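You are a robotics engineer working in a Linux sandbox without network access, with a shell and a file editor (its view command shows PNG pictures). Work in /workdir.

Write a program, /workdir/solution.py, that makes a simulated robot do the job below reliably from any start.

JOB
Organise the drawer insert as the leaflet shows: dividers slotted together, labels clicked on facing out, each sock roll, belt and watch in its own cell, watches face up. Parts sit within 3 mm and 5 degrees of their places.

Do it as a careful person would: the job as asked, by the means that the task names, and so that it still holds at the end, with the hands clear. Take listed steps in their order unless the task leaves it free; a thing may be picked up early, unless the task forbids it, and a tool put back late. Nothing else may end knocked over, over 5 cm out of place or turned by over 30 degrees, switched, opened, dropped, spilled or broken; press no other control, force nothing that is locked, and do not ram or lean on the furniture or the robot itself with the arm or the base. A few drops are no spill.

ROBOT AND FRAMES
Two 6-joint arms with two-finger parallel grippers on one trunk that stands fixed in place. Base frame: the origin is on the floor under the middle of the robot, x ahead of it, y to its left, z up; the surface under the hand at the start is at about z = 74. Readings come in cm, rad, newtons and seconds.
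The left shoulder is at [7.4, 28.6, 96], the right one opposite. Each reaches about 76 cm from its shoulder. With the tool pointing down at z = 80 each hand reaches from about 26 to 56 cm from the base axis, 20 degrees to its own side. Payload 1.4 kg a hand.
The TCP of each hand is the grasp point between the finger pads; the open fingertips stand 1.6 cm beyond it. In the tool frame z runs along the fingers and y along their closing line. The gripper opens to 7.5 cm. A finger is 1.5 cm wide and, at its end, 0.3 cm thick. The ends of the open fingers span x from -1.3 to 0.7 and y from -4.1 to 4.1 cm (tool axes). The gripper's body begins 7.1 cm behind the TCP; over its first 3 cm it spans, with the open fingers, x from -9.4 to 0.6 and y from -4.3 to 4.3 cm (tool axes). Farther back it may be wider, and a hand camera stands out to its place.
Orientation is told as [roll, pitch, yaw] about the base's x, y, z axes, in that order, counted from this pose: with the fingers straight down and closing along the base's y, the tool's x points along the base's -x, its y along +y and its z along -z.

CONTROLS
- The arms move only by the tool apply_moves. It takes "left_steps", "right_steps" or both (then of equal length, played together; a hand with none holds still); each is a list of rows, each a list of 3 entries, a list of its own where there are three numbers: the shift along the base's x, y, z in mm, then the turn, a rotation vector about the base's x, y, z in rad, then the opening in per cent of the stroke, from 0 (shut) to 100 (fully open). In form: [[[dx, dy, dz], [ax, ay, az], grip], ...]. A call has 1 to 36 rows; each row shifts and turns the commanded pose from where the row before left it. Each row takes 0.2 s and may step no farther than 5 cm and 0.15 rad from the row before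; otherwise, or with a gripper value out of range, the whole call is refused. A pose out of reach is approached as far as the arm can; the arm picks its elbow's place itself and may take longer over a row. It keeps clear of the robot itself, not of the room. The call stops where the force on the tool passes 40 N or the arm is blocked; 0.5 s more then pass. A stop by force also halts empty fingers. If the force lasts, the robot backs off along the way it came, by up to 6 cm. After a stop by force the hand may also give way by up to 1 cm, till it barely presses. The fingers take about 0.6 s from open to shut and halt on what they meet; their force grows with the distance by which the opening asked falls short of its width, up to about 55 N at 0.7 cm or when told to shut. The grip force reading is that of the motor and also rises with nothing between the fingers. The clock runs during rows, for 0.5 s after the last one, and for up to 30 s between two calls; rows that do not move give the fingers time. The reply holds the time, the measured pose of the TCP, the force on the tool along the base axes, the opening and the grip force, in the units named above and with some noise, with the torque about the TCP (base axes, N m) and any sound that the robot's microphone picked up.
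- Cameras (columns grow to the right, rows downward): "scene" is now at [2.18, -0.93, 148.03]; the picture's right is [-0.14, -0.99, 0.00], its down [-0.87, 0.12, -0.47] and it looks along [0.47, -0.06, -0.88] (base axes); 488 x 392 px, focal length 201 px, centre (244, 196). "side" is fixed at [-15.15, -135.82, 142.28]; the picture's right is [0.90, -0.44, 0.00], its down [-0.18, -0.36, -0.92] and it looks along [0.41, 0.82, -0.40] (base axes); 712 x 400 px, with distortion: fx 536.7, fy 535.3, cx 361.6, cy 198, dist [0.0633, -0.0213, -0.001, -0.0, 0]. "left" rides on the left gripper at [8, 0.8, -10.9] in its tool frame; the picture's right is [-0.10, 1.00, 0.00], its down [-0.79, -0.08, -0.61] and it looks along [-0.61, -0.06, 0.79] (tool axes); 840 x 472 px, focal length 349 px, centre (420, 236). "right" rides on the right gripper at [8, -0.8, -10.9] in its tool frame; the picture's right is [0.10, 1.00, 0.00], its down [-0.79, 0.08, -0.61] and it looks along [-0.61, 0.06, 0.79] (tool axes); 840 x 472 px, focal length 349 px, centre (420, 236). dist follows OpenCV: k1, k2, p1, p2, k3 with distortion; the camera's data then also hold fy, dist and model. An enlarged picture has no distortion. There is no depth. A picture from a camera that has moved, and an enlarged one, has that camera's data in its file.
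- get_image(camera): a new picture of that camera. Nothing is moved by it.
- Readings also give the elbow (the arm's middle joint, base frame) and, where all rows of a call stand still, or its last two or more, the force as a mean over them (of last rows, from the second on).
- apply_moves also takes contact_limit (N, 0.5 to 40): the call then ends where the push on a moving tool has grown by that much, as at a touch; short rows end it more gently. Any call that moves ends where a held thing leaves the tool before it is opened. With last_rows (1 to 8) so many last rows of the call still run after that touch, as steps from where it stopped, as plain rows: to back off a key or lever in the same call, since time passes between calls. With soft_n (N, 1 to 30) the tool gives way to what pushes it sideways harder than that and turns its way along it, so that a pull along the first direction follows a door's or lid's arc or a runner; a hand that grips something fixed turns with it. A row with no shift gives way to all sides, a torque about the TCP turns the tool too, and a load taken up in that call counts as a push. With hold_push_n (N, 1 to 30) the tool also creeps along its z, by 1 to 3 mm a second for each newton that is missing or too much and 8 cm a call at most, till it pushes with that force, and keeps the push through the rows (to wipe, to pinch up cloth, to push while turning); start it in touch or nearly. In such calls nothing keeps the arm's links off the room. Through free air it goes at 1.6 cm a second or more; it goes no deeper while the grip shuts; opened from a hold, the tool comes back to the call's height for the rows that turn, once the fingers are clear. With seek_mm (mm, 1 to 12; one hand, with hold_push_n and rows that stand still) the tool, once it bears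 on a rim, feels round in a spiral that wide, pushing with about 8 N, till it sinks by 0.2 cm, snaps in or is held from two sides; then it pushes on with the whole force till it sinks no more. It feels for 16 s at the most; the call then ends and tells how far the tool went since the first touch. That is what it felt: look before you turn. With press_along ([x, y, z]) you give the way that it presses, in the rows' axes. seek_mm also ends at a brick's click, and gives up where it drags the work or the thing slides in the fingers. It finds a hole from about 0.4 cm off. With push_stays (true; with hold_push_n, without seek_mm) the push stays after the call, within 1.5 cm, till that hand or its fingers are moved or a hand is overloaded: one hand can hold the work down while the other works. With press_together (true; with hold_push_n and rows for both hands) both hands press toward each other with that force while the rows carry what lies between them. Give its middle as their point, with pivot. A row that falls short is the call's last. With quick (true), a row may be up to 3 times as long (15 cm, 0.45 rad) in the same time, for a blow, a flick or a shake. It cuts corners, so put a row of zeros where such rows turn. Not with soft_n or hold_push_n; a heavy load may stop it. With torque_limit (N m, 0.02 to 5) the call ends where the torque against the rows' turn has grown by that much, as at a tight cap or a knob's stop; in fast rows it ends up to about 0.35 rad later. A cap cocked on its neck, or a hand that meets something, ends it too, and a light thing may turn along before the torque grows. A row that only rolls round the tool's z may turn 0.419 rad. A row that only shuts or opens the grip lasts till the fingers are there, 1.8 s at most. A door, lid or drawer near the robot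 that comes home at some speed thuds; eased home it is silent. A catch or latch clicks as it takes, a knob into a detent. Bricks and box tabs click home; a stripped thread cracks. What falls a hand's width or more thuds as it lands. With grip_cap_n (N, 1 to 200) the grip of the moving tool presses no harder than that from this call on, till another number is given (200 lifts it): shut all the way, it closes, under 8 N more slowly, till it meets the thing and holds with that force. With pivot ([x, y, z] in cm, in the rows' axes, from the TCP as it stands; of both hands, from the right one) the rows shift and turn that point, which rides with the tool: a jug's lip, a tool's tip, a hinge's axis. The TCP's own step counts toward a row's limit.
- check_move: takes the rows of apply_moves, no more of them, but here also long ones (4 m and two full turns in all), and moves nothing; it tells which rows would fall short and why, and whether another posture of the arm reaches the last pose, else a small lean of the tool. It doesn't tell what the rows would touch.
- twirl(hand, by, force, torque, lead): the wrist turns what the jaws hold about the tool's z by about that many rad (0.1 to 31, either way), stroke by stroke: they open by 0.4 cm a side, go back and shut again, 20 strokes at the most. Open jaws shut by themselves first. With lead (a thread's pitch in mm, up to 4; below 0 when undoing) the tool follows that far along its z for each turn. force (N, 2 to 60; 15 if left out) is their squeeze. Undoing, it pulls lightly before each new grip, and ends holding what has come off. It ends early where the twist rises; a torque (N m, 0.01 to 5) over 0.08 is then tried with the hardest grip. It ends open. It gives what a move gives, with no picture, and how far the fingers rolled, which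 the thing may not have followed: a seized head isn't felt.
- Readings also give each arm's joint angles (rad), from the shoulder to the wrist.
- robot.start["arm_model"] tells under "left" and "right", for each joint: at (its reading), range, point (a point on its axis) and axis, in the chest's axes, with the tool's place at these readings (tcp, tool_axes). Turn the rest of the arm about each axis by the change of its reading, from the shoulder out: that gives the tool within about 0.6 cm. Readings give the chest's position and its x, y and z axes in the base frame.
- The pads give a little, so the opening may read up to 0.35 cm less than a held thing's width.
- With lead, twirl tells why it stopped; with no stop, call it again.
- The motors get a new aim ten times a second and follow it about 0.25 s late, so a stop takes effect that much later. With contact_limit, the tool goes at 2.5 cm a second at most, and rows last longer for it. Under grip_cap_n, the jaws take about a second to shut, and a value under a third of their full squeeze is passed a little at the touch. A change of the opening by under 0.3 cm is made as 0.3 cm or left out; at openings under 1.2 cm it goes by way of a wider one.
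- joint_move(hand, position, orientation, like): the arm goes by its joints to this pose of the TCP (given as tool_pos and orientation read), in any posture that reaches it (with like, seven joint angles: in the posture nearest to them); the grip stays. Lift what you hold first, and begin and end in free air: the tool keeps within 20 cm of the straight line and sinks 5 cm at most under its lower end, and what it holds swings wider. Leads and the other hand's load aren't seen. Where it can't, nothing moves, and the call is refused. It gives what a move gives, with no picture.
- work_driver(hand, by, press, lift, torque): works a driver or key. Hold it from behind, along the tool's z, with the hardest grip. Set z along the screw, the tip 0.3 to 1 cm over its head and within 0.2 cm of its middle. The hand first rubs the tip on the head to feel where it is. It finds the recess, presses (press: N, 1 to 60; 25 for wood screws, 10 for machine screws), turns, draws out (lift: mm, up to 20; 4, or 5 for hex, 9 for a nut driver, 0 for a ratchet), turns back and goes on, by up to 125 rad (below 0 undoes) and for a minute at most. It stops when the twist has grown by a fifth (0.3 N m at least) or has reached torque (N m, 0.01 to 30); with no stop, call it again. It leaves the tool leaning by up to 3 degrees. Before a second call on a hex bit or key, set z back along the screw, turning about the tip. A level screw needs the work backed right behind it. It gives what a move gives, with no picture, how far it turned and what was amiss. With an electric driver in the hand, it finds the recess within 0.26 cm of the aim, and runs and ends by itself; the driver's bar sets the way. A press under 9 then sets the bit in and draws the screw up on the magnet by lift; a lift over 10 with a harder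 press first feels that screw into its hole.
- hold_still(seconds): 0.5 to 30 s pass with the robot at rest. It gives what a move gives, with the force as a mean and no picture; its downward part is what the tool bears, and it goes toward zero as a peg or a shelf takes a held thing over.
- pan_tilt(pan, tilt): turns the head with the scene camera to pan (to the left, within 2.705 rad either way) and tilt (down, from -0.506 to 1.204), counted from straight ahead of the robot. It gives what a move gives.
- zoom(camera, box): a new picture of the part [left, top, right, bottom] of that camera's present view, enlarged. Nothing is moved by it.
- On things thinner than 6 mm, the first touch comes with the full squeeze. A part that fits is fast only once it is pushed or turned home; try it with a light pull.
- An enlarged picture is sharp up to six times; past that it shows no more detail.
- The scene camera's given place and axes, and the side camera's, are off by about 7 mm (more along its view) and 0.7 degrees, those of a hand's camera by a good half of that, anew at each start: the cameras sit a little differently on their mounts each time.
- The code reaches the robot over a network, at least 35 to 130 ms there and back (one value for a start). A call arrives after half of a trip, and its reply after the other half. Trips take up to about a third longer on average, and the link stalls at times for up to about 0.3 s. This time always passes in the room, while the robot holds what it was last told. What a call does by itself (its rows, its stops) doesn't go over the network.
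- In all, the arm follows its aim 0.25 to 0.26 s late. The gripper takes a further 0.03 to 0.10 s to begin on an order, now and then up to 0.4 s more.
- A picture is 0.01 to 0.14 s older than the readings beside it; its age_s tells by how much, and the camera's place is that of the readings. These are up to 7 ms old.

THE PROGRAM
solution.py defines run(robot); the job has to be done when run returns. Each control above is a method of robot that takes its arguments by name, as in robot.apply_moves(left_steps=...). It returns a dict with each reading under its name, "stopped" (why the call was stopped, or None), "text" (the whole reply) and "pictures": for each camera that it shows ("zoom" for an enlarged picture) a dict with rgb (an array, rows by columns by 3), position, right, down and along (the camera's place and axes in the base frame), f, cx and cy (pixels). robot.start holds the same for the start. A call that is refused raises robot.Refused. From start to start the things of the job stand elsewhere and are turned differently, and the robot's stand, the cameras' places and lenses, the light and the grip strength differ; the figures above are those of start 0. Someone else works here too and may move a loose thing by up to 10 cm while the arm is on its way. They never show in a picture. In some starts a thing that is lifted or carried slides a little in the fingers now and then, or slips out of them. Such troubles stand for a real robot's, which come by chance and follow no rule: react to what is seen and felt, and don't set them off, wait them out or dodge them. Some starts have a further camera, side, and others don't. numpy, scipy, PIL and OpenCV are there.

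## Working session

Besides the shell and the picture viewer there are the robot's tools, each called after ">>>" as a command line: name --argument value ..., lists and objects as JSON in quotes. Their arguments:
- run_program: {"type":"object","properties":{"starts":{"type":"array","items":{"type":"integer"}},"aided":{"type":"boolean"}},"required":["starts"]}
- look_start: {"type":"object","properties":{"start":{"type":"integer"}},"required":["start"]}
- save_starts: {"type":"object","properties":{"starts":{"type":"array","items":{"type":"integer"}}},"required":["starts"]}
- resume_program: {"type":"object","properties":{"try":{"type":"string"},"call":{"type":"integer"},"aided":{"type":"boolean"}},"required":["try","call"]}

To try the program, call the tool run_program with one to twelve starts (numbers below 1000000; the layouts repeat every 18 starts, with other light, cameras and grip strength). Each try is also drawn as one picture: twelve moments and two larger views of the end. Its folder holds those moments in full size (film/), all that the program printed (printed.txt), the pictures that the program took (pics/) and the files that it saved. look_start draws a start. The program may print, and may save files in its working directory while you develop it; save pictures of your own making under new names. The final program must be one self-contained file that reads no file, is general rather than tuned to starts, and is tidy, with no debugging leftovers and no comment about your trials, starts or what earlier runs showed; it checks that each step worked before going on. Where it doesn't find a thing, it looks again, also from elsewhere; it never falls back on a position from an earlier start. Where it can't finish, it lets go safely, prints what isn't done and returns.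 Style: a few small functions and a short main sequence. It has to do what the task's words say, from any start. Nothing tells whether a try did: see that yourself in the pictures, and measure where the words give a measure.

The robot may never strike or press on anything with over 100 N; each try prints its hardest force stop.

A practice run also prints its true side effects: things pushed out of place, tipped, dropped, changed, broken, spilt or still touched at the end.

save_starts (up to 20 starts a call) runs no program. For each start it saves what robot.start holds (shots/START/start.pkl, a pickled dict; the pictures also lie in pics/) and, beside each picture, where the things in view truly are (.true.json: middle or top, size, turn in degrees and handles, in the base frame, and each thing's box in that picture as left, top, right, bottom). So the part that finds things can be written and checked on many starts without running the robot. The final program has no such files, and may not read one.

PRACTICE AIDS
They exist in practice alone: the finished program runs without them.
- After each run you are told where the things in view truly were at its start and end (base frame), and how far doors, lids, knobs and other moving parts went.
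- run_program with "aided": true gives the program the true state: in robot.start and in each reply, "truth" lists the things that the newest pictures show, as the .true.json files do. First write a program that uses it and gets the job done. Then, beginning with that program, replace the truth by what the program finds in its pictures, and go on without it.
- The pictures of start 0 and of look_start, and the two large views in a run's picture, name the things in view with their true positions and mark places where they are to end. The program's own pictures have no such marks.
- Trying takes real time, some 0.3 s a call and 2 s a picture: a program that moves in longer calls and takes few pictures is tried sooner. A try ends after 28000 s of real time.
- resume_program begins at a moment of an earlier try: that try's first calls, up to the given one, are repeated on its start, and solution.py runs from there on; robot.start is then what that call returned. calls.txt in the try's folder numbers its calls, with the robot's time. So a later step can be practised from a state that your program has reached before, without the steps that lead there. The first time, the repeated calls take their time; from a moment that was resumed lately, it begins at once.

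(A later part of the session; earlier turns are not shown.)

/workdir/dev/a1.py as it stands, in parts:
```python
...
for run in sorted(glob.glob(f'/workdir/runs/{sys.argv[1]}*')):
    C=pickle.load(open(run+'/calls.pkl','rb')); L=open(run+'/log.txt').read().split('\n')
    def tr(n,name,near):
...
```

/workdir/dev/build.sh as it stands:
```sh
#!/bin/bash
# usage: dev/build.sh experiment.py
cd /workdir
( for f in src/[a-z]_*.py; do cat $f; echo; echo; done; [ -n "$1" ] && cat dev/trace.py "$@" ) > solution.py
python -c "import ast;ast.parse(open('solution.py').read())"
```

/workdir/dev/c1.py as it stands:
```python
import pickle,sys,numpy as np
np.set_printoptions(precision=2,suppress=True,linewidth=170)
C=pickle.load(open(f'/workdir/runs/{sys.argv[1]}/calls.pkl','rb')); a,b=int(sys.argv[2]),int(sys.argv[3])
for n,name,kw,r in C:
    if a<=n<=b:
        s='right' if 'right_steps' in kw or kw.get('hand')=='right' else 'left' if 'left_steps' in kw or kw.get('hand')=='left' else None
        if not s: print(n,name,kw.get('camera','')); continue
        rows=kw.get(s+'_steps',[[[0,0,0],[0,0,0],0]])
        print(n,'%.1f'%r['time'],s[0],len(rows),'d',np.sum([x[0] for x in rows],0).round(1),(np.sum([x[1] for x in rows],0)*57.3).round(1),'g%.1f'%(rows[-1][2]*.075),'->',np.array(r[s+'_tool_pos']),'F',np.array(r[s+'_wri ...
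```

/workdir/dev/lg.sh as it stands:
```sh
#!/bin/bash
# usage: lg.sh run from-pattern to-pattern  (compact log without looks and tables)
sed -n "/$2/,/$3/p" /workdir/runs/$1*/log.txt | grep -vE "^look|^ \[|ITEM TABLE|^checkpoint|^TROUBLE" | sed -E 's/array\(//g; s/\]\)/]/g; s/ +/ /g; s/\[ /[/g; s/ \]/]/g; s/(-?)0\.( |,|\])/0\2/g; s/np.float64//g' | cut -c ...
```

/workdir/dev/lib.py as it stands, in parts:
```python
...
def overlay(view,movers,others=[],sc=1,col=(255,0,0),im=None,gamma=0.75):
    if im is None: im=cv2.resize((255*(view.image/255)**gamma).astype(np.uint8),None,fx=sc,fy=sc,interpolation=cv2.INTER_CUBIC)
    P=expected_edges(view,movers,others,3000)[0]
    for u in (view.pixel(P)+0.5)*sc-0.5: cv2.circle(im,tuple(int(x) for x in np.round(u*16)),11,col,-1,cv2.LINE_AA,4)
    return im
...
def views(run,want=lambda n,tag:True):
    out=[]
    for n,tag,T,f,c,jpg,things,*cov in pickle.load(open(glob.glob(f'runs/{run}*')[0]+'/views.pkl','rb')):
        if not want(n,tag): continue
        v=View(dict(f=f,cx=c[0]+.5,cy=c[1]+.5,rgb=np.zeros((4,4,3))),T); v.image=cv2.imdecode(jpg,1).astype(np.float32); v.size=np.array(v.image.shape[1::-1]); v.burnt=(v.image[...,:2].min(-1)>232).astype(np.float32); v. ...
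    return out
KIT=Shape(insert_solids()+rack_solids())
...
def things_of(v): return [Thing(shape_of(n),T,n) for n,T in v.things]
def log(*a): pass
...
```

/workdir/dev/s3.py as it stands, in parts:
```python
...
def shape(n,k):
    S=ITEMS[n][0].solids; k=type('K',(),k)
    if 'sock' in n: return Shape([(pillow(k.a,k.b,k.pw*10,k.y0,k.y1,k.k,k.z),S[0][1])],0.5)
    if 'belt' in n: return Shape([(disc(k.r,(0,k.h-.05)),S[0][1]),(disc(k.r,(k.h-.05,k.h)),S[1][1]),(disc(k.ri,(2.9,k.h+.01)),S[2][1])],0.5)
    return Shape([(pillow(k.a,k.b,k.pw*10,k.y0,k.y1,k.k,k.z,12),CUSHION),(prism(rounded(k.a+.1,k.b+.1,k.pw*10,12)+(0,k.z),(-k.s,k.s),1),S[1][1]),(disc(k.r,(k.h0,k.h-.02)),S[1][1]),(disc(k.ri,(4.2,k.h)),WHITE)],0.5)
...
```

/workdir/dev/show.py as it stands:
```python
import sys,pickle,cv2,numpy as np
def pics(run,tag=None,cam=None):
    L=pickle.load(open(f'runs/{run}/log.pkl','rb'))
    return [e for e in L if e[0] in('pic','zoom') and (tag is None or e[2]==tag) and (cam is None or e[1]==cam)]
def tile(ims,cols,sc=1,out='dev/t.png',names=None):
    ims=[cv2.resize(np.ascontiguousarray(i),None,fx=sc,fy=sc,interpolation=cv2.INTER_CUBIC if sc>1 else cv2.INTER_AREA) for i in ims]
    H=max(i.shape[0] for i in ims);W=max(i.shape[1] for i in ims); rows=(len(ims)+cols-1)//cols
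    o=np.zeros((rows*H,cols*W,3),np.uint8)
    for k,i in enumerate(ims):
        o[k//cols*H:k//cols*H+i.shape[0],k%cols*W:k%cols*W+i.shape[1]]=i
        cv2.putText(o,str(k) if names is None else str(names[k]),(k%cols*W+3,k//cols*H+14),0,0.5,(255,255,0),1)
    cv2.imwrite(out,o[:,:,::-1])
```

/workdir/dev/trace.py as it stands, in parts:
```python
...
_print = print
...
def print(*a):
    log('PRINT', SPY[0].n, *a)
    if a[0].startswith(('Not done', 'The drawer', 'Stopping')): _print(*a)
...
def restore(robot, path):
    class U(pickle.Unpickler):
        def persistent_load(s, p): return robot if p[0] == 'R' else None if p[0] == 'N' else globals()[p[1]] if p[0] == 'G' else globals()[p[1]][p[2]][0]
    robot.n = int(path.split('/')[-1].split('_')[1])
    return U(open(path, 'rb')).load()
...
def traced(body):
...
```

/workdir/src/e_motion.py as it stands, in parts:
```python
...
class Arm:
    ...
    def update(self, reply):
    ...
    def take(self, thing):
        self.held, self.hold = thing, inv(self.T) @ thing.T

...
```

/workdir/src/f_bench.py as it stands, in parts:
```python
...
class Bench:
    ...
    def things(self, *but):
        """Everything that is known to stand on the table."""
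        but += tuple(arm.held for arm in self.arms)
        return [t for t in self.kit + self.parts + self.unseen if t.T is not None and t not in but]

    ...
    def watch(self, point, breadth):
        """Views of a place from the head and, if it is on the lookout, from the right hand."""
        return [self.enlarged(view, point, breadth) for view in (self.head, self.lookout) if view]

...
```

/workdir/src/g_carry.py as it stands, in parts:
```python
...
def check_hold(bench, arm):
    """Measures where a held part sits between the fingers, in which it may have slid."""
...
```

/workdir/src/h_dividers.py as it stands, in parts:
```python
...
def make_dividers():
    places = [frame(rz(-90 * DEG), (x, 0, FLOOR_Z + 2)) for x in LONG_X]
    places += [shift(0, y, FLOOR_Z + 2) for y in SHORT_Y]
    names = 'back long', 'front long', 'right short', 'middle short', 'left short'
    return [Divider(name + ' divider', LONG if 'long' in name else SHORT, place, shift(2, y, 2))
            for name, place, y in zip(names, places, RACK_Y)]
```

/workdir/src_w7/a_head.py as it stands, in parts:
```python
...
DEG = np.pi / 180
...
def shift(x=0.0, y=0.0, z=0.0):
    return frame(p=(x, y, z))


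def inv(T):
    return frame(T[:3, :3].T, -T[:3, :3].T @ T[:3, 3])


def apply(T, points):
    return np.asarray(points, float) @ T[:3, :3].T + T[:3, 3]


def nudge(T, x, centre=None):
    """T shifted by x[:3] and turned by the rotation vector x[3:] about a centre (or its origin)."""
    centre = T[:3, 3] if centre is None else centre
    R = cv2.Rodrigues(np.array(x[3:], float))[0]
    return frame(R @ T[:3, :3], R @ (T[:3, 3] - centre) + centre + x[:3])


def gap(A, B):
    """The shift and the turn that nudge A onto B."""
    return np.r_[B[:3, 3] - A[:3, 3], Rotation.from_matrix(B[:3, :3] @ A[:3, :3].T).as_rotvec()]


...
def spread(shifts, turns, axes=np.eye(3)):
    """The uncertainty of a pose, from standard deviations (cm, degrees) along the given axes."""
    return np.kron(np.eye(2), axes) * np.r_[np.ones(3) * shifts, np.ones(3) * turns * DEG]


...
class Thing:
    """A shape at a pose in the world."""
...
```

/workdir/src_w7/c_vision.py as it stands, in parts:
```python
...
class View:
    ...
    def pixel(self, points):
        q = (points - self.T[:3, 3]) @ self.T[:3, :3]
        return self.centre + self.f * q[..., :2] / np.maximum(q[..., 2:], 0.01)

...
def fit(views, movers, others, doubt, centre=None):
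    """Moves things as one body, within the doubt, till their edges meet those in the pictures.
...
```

```bash
cd /workdir && python dev/c1.py 027_start51 284 312 | cut -c1-110 | sed -E 's/ +/ /g'; cat dev/v6.py
```

```text
284 zoom right
285 474.3 l 4 d [ -1.7 1.3 -12.6] [-0.6 5. 0.3] g0.0 -> [49.8 13.73 86.04] F [-4. 1. -0.] w 0.3 57.1 
286 475.7 l 4 d [ 1.3 0.3 -21. ] [-0.1 -0.5 -0.7] g0.0 -> [49.78 13.8 84.2 ] F [-1. 0. 1.] w 0.3 56.9 
287 476.7 l 2 d [ 3. -1.1 21.4] [-0.6 -1.6 0. ] g0.0 -> [49.67 13.81 84.3 ] F [-5. 0. -2.] w 0.3 56.9 
288 477.8 l 2 d [7.2 1.1 1. ] [ 0.6 -1.8 0.3] g0.0 -> [50.09 13.83 84.59] F [-0. -1. -1.] w 0.3 57.6 
289 478.8 l 2 d [-11.8 0.8 -5.2] [-0.2 2.7 -0.3] g0.0 -> [49.66 13.88 84.58] F [ 5. -2. -0.] w 0.3 56.5 
290 479.8 l 2 d [ 8.1 0.2 -11.9] [ 0.8 -0.7 0.2] g0.0 -> [50.06 13.79 84.49] F [-2. 1. -0.] w 0.3 57.6 
291 480.8 l 2 d [-6.3 2.2 -0.6] [ 0.5 1.5 -0. ] g0.0 -> [49.87 13.82 84.41] F [-2. 2. 0.] w 0.3 56.8 
292 482.6 l 6 d [10.9 -2.6 1.7] [-0.9 0.1 -0.4] g0.0 -> [50.71 13.73 84.53] F [-6. 2. -1.] w 0.3 57.5 
293 484.8 l 8 d [ 1.3 -4.6 6.2] [-0.2 -6.3 -0.5] g0.0 -> [50.46 13.64 83.93] F [ 4. -1. -1.] w 0.3 57.0 
294 485.8 l 2 d [-4. -0.6 -1.1] [-0.3 0. 0.9] g0.0 -> [50.39 13.47 83.85] F [ 5. -1. -1.] w 0.3 56.7 
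295 486.9 l 2 d [-0.5 0.3 -0.4] [0.1 0.1 0.1] g0.0 -> [50.39 13.47 83.85] F [ 5. -0. -1.] w 0.3 56.8 
296 487.9 l 2 d [0. 0.2 0.2] [ 0. -0.1 0.1] g0.0 -> [50.31 13.51 83.83] F [ 4. -0. -0.] w 0.3 56.8 
297 488.9 l 2 d [ -3.1 5.3 -17.1] [0.7 2. 0.5] g0.0 -> [50.34 13.75 83.51] F [-5. 1. 2.] w 0.3 56.8 
298 490.1 l 2 d [-0.3 -2.4 4.9] [-0.6 0.5 -1.3] g0.0 -> [50.3 13.56 83.63] F [ 2. -1. -0.] w 0.3 56.9 
299 491.2 l 2 d [-0.4 3.8 10.7] [ 0.6 -1.2 0.4] g0.0 -> [50.35 13.77 83.69] F [ 4. -1. -2.] w 0.3 57.9 
300 492.8 l 5 d [ -0.5 -2.8 -25.4] [-0.6 1.1 -0.3] g0.0 -> [50.31 13.68 82.94] F [-0. 1. 2.] w 0.3 56.8 
301 494.4 l 5 d [-0.2 0. -6.9] [-0. 0. -0.] g0.0 -> [50.36 13.73 82.77] F [-3. 0. 3.] w 0.3 57.1 
302 496.0 l 5 d [ 0.2 -0.1 -1.2] [-0. -0. 0.] g0.0 -> [50.35 13.71 82.69] F [-2. 1. 5.] w 0.3 56.9 
303 497.3 l 3 d [-0.9 1.1 -8.1] [0.3 0.5 0.1] g0.0 -> [50.42 13.76 82.19] F [-2. 2. 4.] w 0.3 57.1 
304 498.9 l 5 d [ 1.1 -0.4 2.4] [-0.2 -0.6 -0. ] g0.0 -> [50.46 13.72 82.06] F [ 0. -0. 5.] w 0.3 57.3 
305 500.1 l 3 d [-0. 0. 9.9] [0.1 0.4 0. ] g0.0 -> [50.45 13.7 82.13] F [-5. 1. 1.] w 0.3 57.0 
306 501.3 l 3 d [-2.2 0.8 -2.3] [0.2 0.8 0.1] g0.0 -> [50.45 13.73 82.12] F [-4. 1. 1.] w 0.3 57.2 
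307 502.9 l 5 d [ 1.8 0.9 -8.5] [-0.5 -1. -0. ] g0.0 -> [50.51 13.8 82.06] F [-0. -1. 6.] w 0.3 57.2 
308 504.2 l 3 d [-2.4 2.2 -7.8] [ 0.3 0.6 -0. ] g0.0 -> [50.5 13.84 81.98] F [ 2. -2. 9.] w 0.3 57.2 
309 505.8 l 5 d [ 2.5 -4.1 6.2] [ 0.7 -0.9 -0.4] g0.0 -> [50.44 13.62 82.06] F [ 4. -1. 7.] w 0.3 56.9 
310 507.4 l 5 d [-0.8 -2. 0.7] [ 0. 0. -0.3] g0.0 -> [50.43 13.59 82.06] F [3. 0. 7.] w 0.3 56.7 
311 508.6 l 3 d [-2.3 0.4 -8.5] [0.2 0.7 0. ] g0.0 -> [50.42 13.61 81.99] F [-4. 2. 8.] w 0.3 57.3 
312 510.2 l 5 d [3.1 4.1 7.8] [-1.1 -0.4 0.7] g0.0 -> [50.52 13.82 82.02] F [2. 0. 7.] w 0.3 57.1 
exec(open('/workdir/dev/lib.py').read())
ims=[]
for a in sys.argv[1:]:
    run,*ns=a.split(','); ns=list(map(int,ns))
    for v in views(run,lambda n,tag:tag=='measure' and n in ns)[:2*len(ns)]:
        th=things_of(v); im=found(v,th,[Thing(KIT)]+[Thing(d.shape,d.place) for d in make_dividers() if 'div' not in th[0].name])
        c=v.pixel(th[0].middle()).astype(int); x0=np.clip(c[0]-150,0,v.size[0]-300); y0=np.clip(c[1]-125,0,v.size[1]-250)
        im=im[y0:y0+250,x0:x0+300].copy(); cv2.putText(im,run[-2:]+' '+str(v.n)+' '+th[0].name,(5,240),0,0.6,(255,255,0),2); ims.append(im)
tile(ims,4)
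```

```bash
cd /workdir && for s in 45 48; do dev/lg.sh 027_start$s "mount left" "MOVE white" 150 | grep -E -B3 -A1 "stall|jam" | grep -vE "picked|insert" | sed -E 's/0\./\./g'; done; python - <<'E'
exec(open('/workdir/dev/lib.py').read())
V=views('027_start51',lambda n,t:t=='measure' and n==284)
ims=[]
D=[Thing(d.shape,d.place) for d in make_dividers()[:4]]
for v in V:
    im=overlay(v,things_of(v),[Thing(KIT)]+D); ims.append(cv2.resize(im,(700,int(700*im.shape[0]/im.shape[1])))[-420:])
tile(ims,2)
E
```

```text
 measure right short divider (.5, [0 , .01, -.05], [.1, -.1, .4]) (.39, [-.38, 0 , -.05], [.1, -.1, .3])
 stall 1 [-.16 .04 3.92 -.16 .02 3.8]
 stall 2 [-.16 .04 3.77 -.16 .04 3.69]
 stall 1 [-.1 .1 3.56 -.1 .09 3.56]
 stall 2 [-.07 .04 3.55 -.07 .05 3.53]
 stall 3 [-.07 .04 3.48 -.07 .04 3.46]
 stall 1 [-.18 -.04 3.39 -.18 -.07 3.23]
 stall 2 [-.15 -.06 3.23 -.15 -.07 3.14]
 stall 1 [-.12 .05 3.08 -.12 .01 3.14]
 stall 1 [-.09 0 2.84 -.09 .03 2.77]
 stall 2 [-.09 -.01 2.77 -.09 .02 2.72]
 slotted [-.03 -.03 .87 -.03 .02 .68]
 measure back long divider (.69, [.02, -.11, -.02], [-.4, -.1, .2]) (.6, [.02, -.12, -.02], [-.5, -.1, .1])
 stall 1 [-.04 .31 4.45 -.04 .36 4.57]
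 stall 1 [.09 .36 4.39 .09 .37 4.56]
 stall 2 [.11 .41 4.33 .11 .42 4.52]
 stall 3 [.13 .5 4.37 .13 .49 4.48]
 stall 4 [.15 .45 4.38 .15 .52 4.69]
 stall 5 [0 .42 4.58 0 .41 4.62]
 stall 6 [.12 -.1 4.32 .12 -.08 4.45]
 stall 1 [.12 .07 1.16 .12 .07 1.24]
 slotted [.11 .07 .96 .11 -.02 1.02]
--
 measure middle short divider (.59, [-.02, 0 , -.34], [0 , 1.9, .1]) (.49, [-.02, 0 , -.34], [0 , 1.9, .1])
 stall 1 [-.06 .07 3.77 -.06 .05 3.69]
 stall 2 [-.02 .06 3.67 -.02 .09 3.63]
 stall 1 [.06 .14 3.5 .06 .18 3.68]
 stall 2 [.05 .06 3.47 .05 .09 3.57]
 stall 3 [0 .06 3.3 0 .01 3.41]
 stall 1 [.02 -.07 3.16 .02 -.1 3.24]
 stall 2 [.04 -.05 2.97 .04 -.11 3.14]
 stall 3 [.04 -.02 2.92 .04 -.06 3.13]
 stall 1 [.1 -.02 1.13 .1 -.01 1.16]
 slotted [.2 -.06 .73 .2 -.1 .8]
```

View /workdir/dev/t.png

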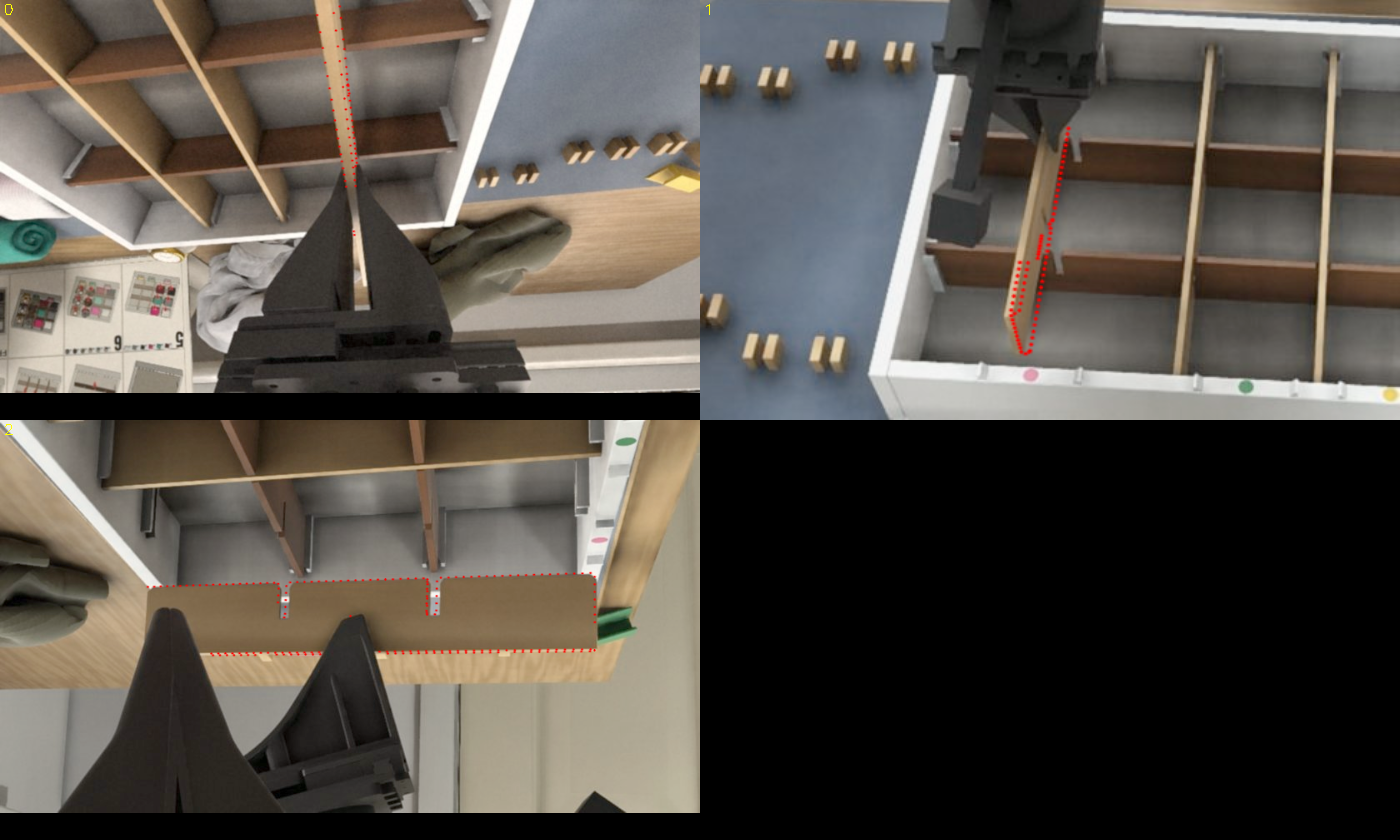

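```bash
cd /workdir && cat > dev/x11.py <<'E'
def body(robot):
    b = restore(robot, '/workdir/runs/027_start51/ck_269_middle_short_divider.pkl')
    for a in b.arms: a.update(robot.start)
    ims = []
    for x in (-11.7, -4, 4, 11.7):
        ims += [v.image for v in b.watch(np.array([x, 7.6, 4.5]), 9)]
    cv2.imwrite('stall.png', np.vstack([np.hstack([cv2.resize(i, (400, 300)) for i in ims[k::2]]) for k in (0, 1)])[..., ::-1])
    D = b.dividers[4]; D.T = shift(z=3.55) @ D.place; b.left.span = 0.4; b.left.take(D); D.loose = (0.3, 3)
    check_hold(b, b.left); _print(apply(inv(D.place) @ D.T, [(-12, 0, -2), (12, 0, -2)]) + (0, 0, 2.8))
run = traced(body)
E
dev/build.sh dev/x11.py
```

```text
(no output)
```

>>> resume_program --try "027_start51" --call 302

```text
start 51: the program ran to its end; ended at 498 s after 11 calls; force stops 0; side effects: org cross2 is still touched; picture: runs/028_start51/film.png
truly, at the start (base frame, cm): drawer insert middle [50.5, 6.0, 78.0], turned -90.0 degrees; long divider middle [52.5, 26.5, 76.8], turned 0.0 degrees; long divider middle [52.5, 30.3, 76.8], turned 0.0 degrees; short divider middle [52.5, 34.1, 76.8], turned 0.0 degrees; short divider middle [52.5, 37.9, 76.8], turned 0.0 degrees; short divider middle [52.5, 41.7, 76.8], turned 0.0 degrees; sock roll middle [56.9, -16.0, 77.2], turned -96.0 degrees; sock roll middle [39.5, -24.8, 77.2], turned -90.0 degrees; sock roll middle [56.9, -33.6, 77.2], turned -84.0 degrees; sock roll middle [48.2, -16.0, 77.2], turned -96.0 degrees; sock roll middle [64.9, -27.8, 77.2], turned 92.0 degrees; sock roll middle [48.2, -33.6, 77.2], turned -84.0 degrees; coiled belt middle [66.1, -36.9, 76.3], turned -39.0 degrees; coiled belt middle [39.7, -17.6,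 76.3], turned -1.0 degrees; coiled belt middle [48.2, -24.8, 76.3], turned 130.0 degrees; padded watch middle [68.4, -10.2, 77.0], turned 119.0 degrees
truly, at the end (base frame, cm): drawer insert middle [50.4, 6.2, 78.0], turned -91.0 degrees; long divider middle [54.4, 6.1, 77.6], turned -91.0 degrees; long divider middle [46.4, 6.2, 77.6], turned -91.0 degrees; short divider middle [50.3, -1.3, 77.6], turned -1.0 degrees; short divider middle [50.4, 6.2, 77.6], turned -1.0 degrees; short divider middle [50.4, 13.8, 81.1], turned -2.0 degrees; sock roll middle [57.0, -16.0, 77.2], turned -96.0 degrees; sock roll middle [39.6, -24.8, 77.2], turned -90.0 degrees; sock roll middle [57.0, -33.6, 77.2], turned -84.0 degrees; sock roll middle [48.3, -16.0, 77.2], turned -96.0 degrees; sock roll middle [64.9, -27.8, 77.2], turned 92.0 degrees; sock roll middle [48.3, -33.6, 77.2], turned -84.0 degrees; coiled belt middle [66.2, -36.9, 76.3], turned -39.0 degrees; coiled belt middle [39.7, -17.6, 76.3], turned -1.0 degrees; coiled belt middle [48.2, -24.8, 76.3], turned 130.0 degrees; padded watch middle [68.4, -10.2, 77.0], turned 119.0 degrees
[ WARN:0@555.522] global loadsave.cpp:1063 imwrite_ Unsupported depth image for selected encoder is fallbacked to CV_8U.
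[[-12.05  -0.04   4.57]
 [ 11.95  -0.06   4.22]]
```

View /workdir/runs/028_start51/stall.png

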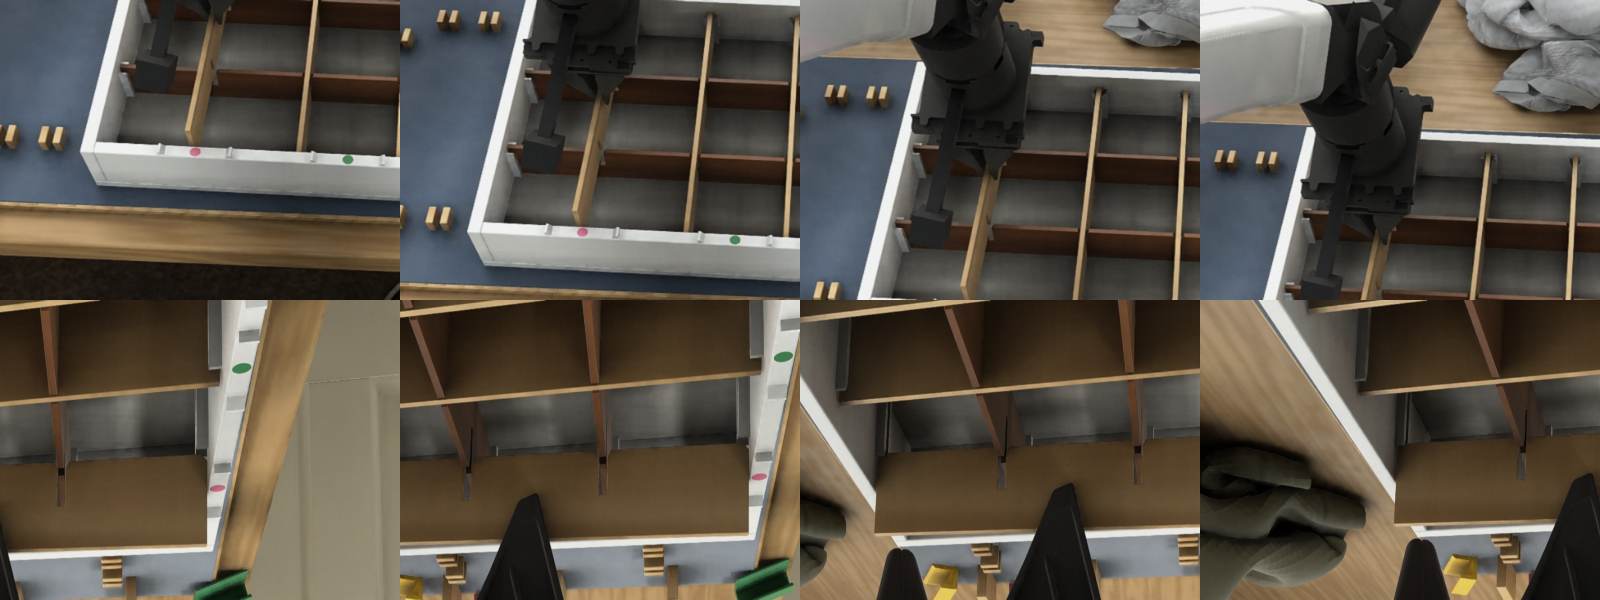

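```bash
cd /workdir && cat > dev/d3.py <<'E'
exec(open('/workdir/dev/lib.py').read())
import re
for run in sys.argv[1:]:
    L=open(glob.glob(f'runs/{run}*')[0]+'/log.txt').read().split('\n')
    V=views(run,lambda n,t:t=='measure' and n<300)
    seen=set(); out=[]
    for n in sorted({v.n for v in V}):
        vs=[v for v in V if v.n==n]; th=things_of(vs[0])[0]
        if th.T[2,3]<7 or 'div' not in th.name or th.name in seen: continue
        seen.add(th.name)
        D=make_dividers(); k=[d.name for d in D].index(th.name)
        others=[Thing(KIT)]+[Thing(d.shape,d.place) for d in D[:k]]+D[k+1:]
        T0=th.T; ax=T0[:3,:3]
        s0=fit(vs,[th],others,spread(.01,.01))[0]; res=[]
        for yaw in (0,-.8,.8):
            th.T=nudge(T0,np.r_[0,0,0,0,0,yaw*DEG]); s=fit(vs,[th],others,spread(.12,[.5,.55,.5],ax))[0]; x=gap(T0,th.T)
            res.append('%.2f y%.2f r%.1f w%.1f'%(s,x[:3]@ax[:,1],x[3:]@ax[:,0]/DEG,x[5]/DEG))
        print(run[-2:],n,'%.2f'%s0,*res,sep=' | ')
E
python dev/d3.py 027_start51 027_start45 027_start48 027_start37| sed -E 's/0\./\./g'
```

```text
51 | 67 | .76 | .76 y.01 r-.1 w.0 | .75 y.01 r-.1 w.0 | .75 y.01 r-.1 w.0
51 | 105 | .71 | .72 y.00 r-.1 w.0 | .72 y.00 r-.1 w.0 | .72 y-.00 r-.0 w.0
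51 | 142 | .79 | .79 y-.00 r-.4 w.1 | .79 y-.00 r-.4 w.1 | .80 y-.00 r-.4 w.1
51 | 247 | .63 | .64 y-.05 r.8 w-.5 | .59 y-.06 r.3 w-.7 | .64 y-.06 r.7 w-.5
51 | 284 | .59 | .64 y.01 r.2 w.3 | .61 y-.03 r.7 w-1.5 | .66 y.02 r.2 w.4
45 | 65 | .56 | .55 y.00 r.3 w-.0 | .51 y-.08 r-1.0 w-.4 | .55 y.00 r.2 w-.0
45 | 98 | .57 | .59 y.00 r-.3 w-.0 | .58 y.00 r-.3 w-.0 | .42 y-.03 r-2.8 w.3
45 | 130 | .50 | .50 y.01 r-.0 w.1 | .50 y.01 r-.0 w.1 | .50 y.01 r-.1 w.2
45 | 207 | .60 | .54 y-.11 r-2.8 w-.3 | .56 y-.00 r-.4 w-.3 | .60 y-.11 r-2.4 w-.1
45 | 243 | .61 | .55 y-.08 r-1.9 w.1 | .58 y.00 r-.0 w-.1 | .57 y-.08 r-1.9 w.1
48 | 68 | .70 | .70 y.02 r.0 w.1 | .69 y.05 r-.0 w.2 | .69 y.03 r.0 w.1
48 | 136 | .75 | .76 y.00 r-.2 w.0 | .76 y.00 r-.2 w.0 | .75 y.00 r-.2 w.0
48 | 174 | .76 | .73 y-.04 r.1 w-.2 | .76 y.00 r-.5 w-.1 | .74 y-.01 r.2 w-.0
48 | 219 | .59 | .62 y-.01 r-.4 w.3 | .58 y-.00 r-.0 w-.1 | .63 y-.01 r-.5 w.4
48 | 285 | .74 | .75 y.01 r.0 w.1 | .68 y-.00 r.0 w-.7 | .75 y.01 r-.0 w.1
37 | 89 | .67 | .67 y.01 r-.1 w.1 | .67 y.01 r-.1 w.1 | .67 y.01 r-.1 w.1
37 | 131 | .69 | .69 y.01 r-.1 w.1 | .69 y.01 r-.1 w.1 | .68 y.01 r-.2 w.1
37 | 167 | .72 | .71 y.03 r.1 w.3 | .67 y.02 r1.0 w-1.1 | .70 y.03 r.2 w.4
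37 | 210 | .64 | .56 y-.10 r-1.8 w-.2 | .64 y.01 r-.0 w.0 | .57 y-.10 r-1.8 w-.2
37 | 249 | .71 | .71 y.01 r.0 w.1 | .70 y.01 r.1 w.1 | .71 y.01 r.1 w.1
```

```bash
cd /workdir && python - <<'E'
exec(open('/workdir/dev/lib.py').read())
C=pickle.load(open('runs/027_start51/calls.pkl','rb'))
V=views('027_start51',lambda n,t:t=='measure' and n in (142,247,284) or t=='measure' and 350<n<470)
for n in sorted({v.n for v in V}):
    T=[v for v in V if v.n==n][0].things[0][1]
    tr=[t for k in (n-3,n-2,n-1) for t in C[k][3].get('truth',[]) if 'short' in t['name'] and t['centre'][2]>81]
    print(n,T[:3,3]+(50.5,6,74.8),gap(np.eye(4),T)[3:]/DEG,tr[:1])
v=[v for v in V if v.n==284]
th=things_of(v[0]); ims=[]
for w,(x0,x1,y0,y1) in zip(v[:2],((350,470,0,360),(110,210,90,340))):
    sc=2.2 if w is v[0] else 3.17
    for mode in (0,1):
        im=cv2.resize(w.image.astype(np.uint8),None,fx=sc,fy=sc,interpolation=cv2.INTER_CUBIC)
        if mode:
            for y in (-.2,.2):
                for z,c in ((2,(255,0,0)),(-2,(0,0,255))):
                    a,b=(w.pixel(apply(th[0].T,[(-11.95,y,z),(11.95,y,z)]))+.5)*sc-.5
                    cv2.line(im,tuple(int(x) for x in a*16),tuple(int(x) for x in b*16),c,1,cv2.LINE_AA,4)
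        ims.append(im[int(y0*sc):int(y0*sc)+790,int(x0*sc):int(x1*sc)])
cv2.imwrite('dev/t.png',np.hstack(ims)[...,::-1])
E
```

```text
142 [50.68 -1.45 84.41] [-0.53  0.15  0.26] [{'name': 'short divider', 'centre': [50.7, -1.5, 84.4], 'size': [23.9, 0.4, 4.0], 'yaw': 0.0, 'tilt': 0, 'foot_top_z': [82.4, 86.4]}]
247 [50.32  6.22 84.79] [-0.1  -0.15 -1.29] [{'name': 'short divider', 'centre': [50.3, 6.3, 84.7], 'size': [23.9, 0.4, 4.0], 'yaw': -1.0, 'tilt': 0, 'foot_top_z': [82.7, 86.7]}]
284 [50.2  13.72 84.59] [-0.01  0.45 -0.83] [{'name': 'short divider', 'centre': [50.1, 13.9, 84.5], 'size': [23.9, 0.4, 4.0], 'yaw': -2.0, 'tilt': 0, 'foot_top_z': [82.4, 86.5]}]
361 [49.77 13.88 84.68] [0.36 3.67 0.64] [{'name': 'short divider', 'centre': [49.6, 14.0, 84.6], 'size': [23.9, 0.4, 4.0], 'yaw': 0.0, 'tilt': 3, 'foot_top_z': [81.9, 87.3]}]
407 [49.37 13.9  84.64] [0.07 4.6  0.76] [{'name': 'short divider', 'centre': [49.4, 14.0, 84.5], 'size': [23.9, 0.4, 4.0], 'yaw': 0.0, 'tilt': 4, 'foot_top_z': [81.7, 87.4]}]
462 [49.69 13.74 84.69] [0.19 4.97 0.31] [{'name': 'short divider', 'centre': [49.6, 13.9, 84.6], 'size': [23.9, 0.4, 4.0], 'yaw': 0.0, 'tilt': 5, 'foot_top_z': [81.6, 87.5]}]
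```

View /workdir/dev/t.png

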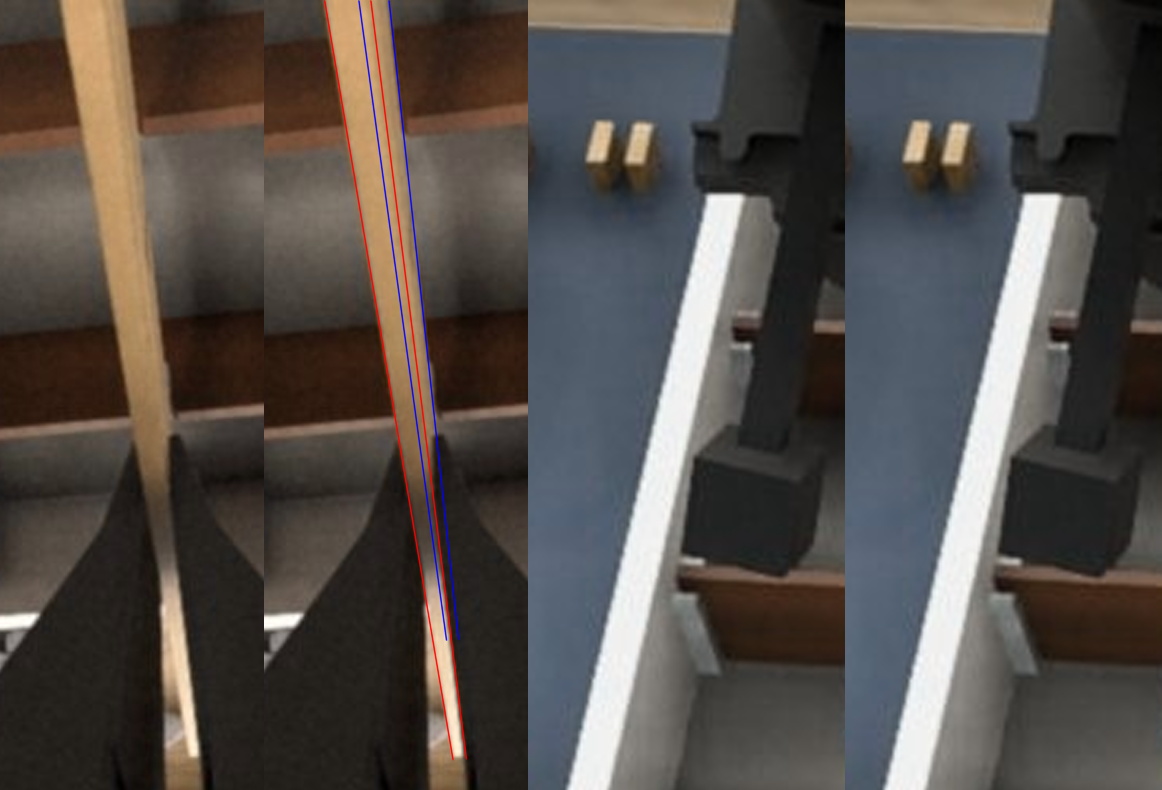

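```bash
cd /workdir && cat > dev/it.sh <<'E'
#!/bin/bash
# usage: it.sh RUN NAME [lines]
grep -E "^MOVE $2|PRINT.*$2:|item $2|judged $2|found $2|NO PLAN $2|picked|set down" /workdir/runs/$1*/log.txt | awk -v n="$2" '/^MOVE/{m=1} /picked|set down/{if(m==1||(m==2&&/set down/)){print; m++}; next} /judged|PRINT.*[^n]$/{m=0} {print}' | sed -E 's/ +/ /g; s/\[ /[/g; s/ \]/]/g; s/([^0-9])0\./\1./g'"; s/$2//; s/set_down//; s/yaw //g; s/lean //g; s/share //; s/colour //" | cut -c1-130 | head -${3:-30}
E
chmod +x dev/it.sh; dev/it.sh 027_start37 "pink sock" 34; echo; dev/it.sh 027_start37 "black belt" 16; echo;  dev/it.sh 027_start37 "white sock" 20;  grep PRINT runs/027_start37/log.txt | tail -6 | cut -c1-100
```

```text
 found  3.1
 item  .83 .9 at [-2.24 -22.07 .01] 174.9
 judged  27.79 5.4 False
MOVE  375 right 5.6 from [-2.24 -22.07 .01] [-5 36] to [8. 3.75 .95] [-0 35]  t 685.0
 item  .79 1.4 at [-2.3 -22.04 .08] 173.7
 picked 383 width 5.53 of 5.6 force 17.2 [-.07 . -.04]
PRINT 384 : the right arm stopped: stopped in row 6 (right hand): the held thing left the tool; the commanded pose is now the meas
 item  .30 3.5 at [-3.76 -20.76 3.52] 169.2
 judged  27.32 11.2 False
MOVE  395 right 4.9 from [-3.76 -20.76 3.52] [79 44] to [8. 3.75 1.4] [90 46]  t 730.0
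 item  .13 8.0 at [-1.92 -22.3 3.52] 173.1
PRINT 399 : it is not where it was
 item  .39 3.3 at [-3.8 -20.81 3.5] 169.9
 judged  27.38 11.0 False
MOVE  408 right 5.6 from [-3.8 -20.81 3.5] [-10 37] to [8. 3.75 1.4] [-0 35]  t 769.4
 item  .29 4.7 at [-4.65 -20.99 3.48] 171.3
 picked 415 width .0 of 5.6 force .9 [-.07 -.04 -.15]
PRINT 415 : the fingers did not catch it
 item  .34 3.1 at [-3.45 -20.97 3.47] 172.0
 judged  27.37 9.8 False
MOVE  424 right 4.9 from [-3.45 -20.97 3.47] [82 41] to [8. 3.75 1.9] [90 46]  t 809.7
 item  .11 8.5 at [-3.55 -21.76 3.43] 170.9
PRINT 428 : it is not where it was
 item  .44 3.1 at [-3.39 -21. 3.44] 172.1
 judged  27.38 10.1 False
 item  .44 3.2 at [-3.35 -21.02 3.43] 172.7
 judged  27.38 10.0 False
MOVE  531 right 4.9 from [-3.35 -21.02 3.43] [83 -7] to [-10. -30. .15] [-90 0]  t 1013.8
 item  .15 2.4 at [-2.03 -22.5 3.43] 175.2
PRINT 535 : it is not where it was
 item  .39 3.2 at [-3.45 -20.98 3.38] 171.9
 judged  27.38 11.0 False
MOVE  544 right 4.9 from [-3.45 -20.98 3.38] [82 16] to [-10. -30. .15] [-90 20]  t 1054.0
 item  .20 2.7 at [-2.53 -23.4 3.37] 174.5

 found  .3
 item  .45 2.1 at [15.94 -45.04 -1.04] -.0
 judged  42.09 3.8 False
 item  .75 1.6 at [16.06 -44.95 -.81] -.2
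 item  .75 1.7 at [16.18 -45.03 -.92] -.2
 item  .74 1.7 at [16.28 -45.11 -1.03] -.2
 item  .74 1.8 at [16.42 -45.2 -1.16] -.2
 item  .73 1.9 at [16.51 -45.26 -1.25] -.2
 item  .72 1.9 at [16.56 -45.33 -1.34] -.2
 item  .75 1.8 at [16.61 -45.39 -1.42] -.2
 item  .72 2.0 at [16.68 -45.41 -1.46] -.2
 item  .72 1.9 at [16.71 -45.46 -1.52] -.2
MOVE  590 right 5.7 from [16.71 -45.46 -1.52] [-46 28] to [8. -3.75 1.9] [45 35]  t 1180.5
 item  .58 1.6 at [16.57 -45.22 -1.05] -.2
 picked 604 width 5.41 of 5.7 force 16.0 [.12 -.12 .16]
PRINT 616 : it has caught on something; trying again

 found  2.5
 item  .71 .8 at [6.31 -21.83 .15] 174.1
 judged  33.13 6.5 False
MOVE  293 right 5.6 from [6.31 -21.83 .15] [-6 45] to [8. 11.25 1.4] [-0 46]  t 524.8
 item  .63 2.8 at [6.1 -21.94 .17] 173.7
 picked 299 width 5.51 of 5.6 force 15.9 [-.03 .05 .1]
 set down [.16 .29 .26] [.46 -.26 .06]
 item  .97 4.0 at [8.03 11.48 .91] -178.0
 judged  .26 2.0 True
PRINT 808 blue watch: it is not where it was
PRINT 826 blue watch: the right arm stopped: stopped in row 8 (right hand): the held thing left the 
PRINT 861 red watch: the right arm stopped: stopped in row 7 (right hand): the held thing left the t
PRINT 930 blue watch: it is not where it was
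PRINT 944 blue watch: it is not where it was
PRINT 983 blue watch: it is not where it was
```

```bash
cd /workdir && for w in "blue watch" "red watch"; do dev/it.sh 027_start37 "$w" 99 | sed -n '/MOVE/,$p' | head -14; echo; done; grep PRINT runs/027_start47/log.txt | cut -c1-80;  dev/it.sh 027_start47 "red watch" 99 | sed -n '/MOVE/,$p' | head -24
```

```text
MOVE  757 right 4.45 from [-12.89 -42.78 .61] [8 11] to [. -11.25 .95] [90 10]  t 1460.9
 item  .66 2.7 at [-12.84 -43.21 .38] 98.1
 picked 764 width 4.37 of 4.45 force 17.1 [.05 -.05 .23]
PRINT 766 : the right arm stopped: stopped in row 12 (right hand): the held thing left the tool; the commanded pose is now the mea
PRINT 767 : the right arm stopped: the grip is empty
 item  .09 7.4 at [.06 -26.56 11.16] 141.1
 found  .4
 item  .29 4.6 at [-5.15 -27.67 -.03] 144.2
 judged  17.23 35.8 False
MOVE  791 right 4.45 from [-5.15 -27.67 -.03] [54 18] to [. -11.25 .95] [90 20]  t 1531.6
 item  .23 4.6 at [-5.02 -27.46 .] 146.0
PRINT 795 : it is not where it was
 item  .32 4.5 at [-5.1 -27.71 -.02] 143.1
 judged  17.25 36.9 False

MOVE  849 right 4.45 from [6.44 -30.74 .23] [90 -2] to [-8. -11.25 .95] [90 0]  t 1672.7
 item  .71 2.3 at [6.57 -31.03 .22] -1.5
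 picked 860 width 4.38 of 4.45 force 16.0 [.02 .14 .05]
PRINT 861 : the right arm stopped: stopped in row 7 (right hand): the held thing left the tool; the commanded pose is now the meas
 item  .18 6.1 at [6.39 -30.98 4.] -7.6
 found  2.4
 item  .70 2.0 at [6.09 -30.74 .1] -.4
 judged  24.05 1.0 False
MOVE  885 right 4.45 from [6.09 -30.74 .1] [-90 9] to [-8. -11.25 .95] [90 10]  t 1754.4
 item  .55 2.0 at [6.16 -30.64 .14] .1
 picked 892 width 4.38 of 4.45 force 16.9 [-.08 -.06 -.23]
 set down [-.03 -.05 .03] [.04 . -.06]
 item  .64 1.4 at [-8.01 -11.15 .84] 177.1
 judged  .1 3.0 True

PRINT 60 back long divider: the left arm stopped: stopped in row 9 (left hand): 
PRINT 125 front long divider: the left arm stopped: stopped in row 7 (left hand)
PRINT 317 white sock: the fingers do not get down beside it
PRINT 364 white sock: it is not where it was put
PRINT 578 pink sock: it is not where it was put
PRINT 624 teal sock: it is not where it was put
PRINT 681 red sock: the fingers do not get down beside it
PRINT 985 blue watch: the fingers do not get down beside it
PRINT 1013 blue watch: the fingers do not get down beside it
PRINT 1042 blue watch: the fingers do not get down beside it
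MOVE  1100 right 4.45 from [6.35 -30.75 .22] [90 1] to [-8. -11.25 .95] [90 0]  t 1975.5
 item  .72 2.0 at [6.53 -31.06 .19] -1.9
 picked 1114 width 4.37 of 4.45 force 19.8 [.03 .1 .06]
```

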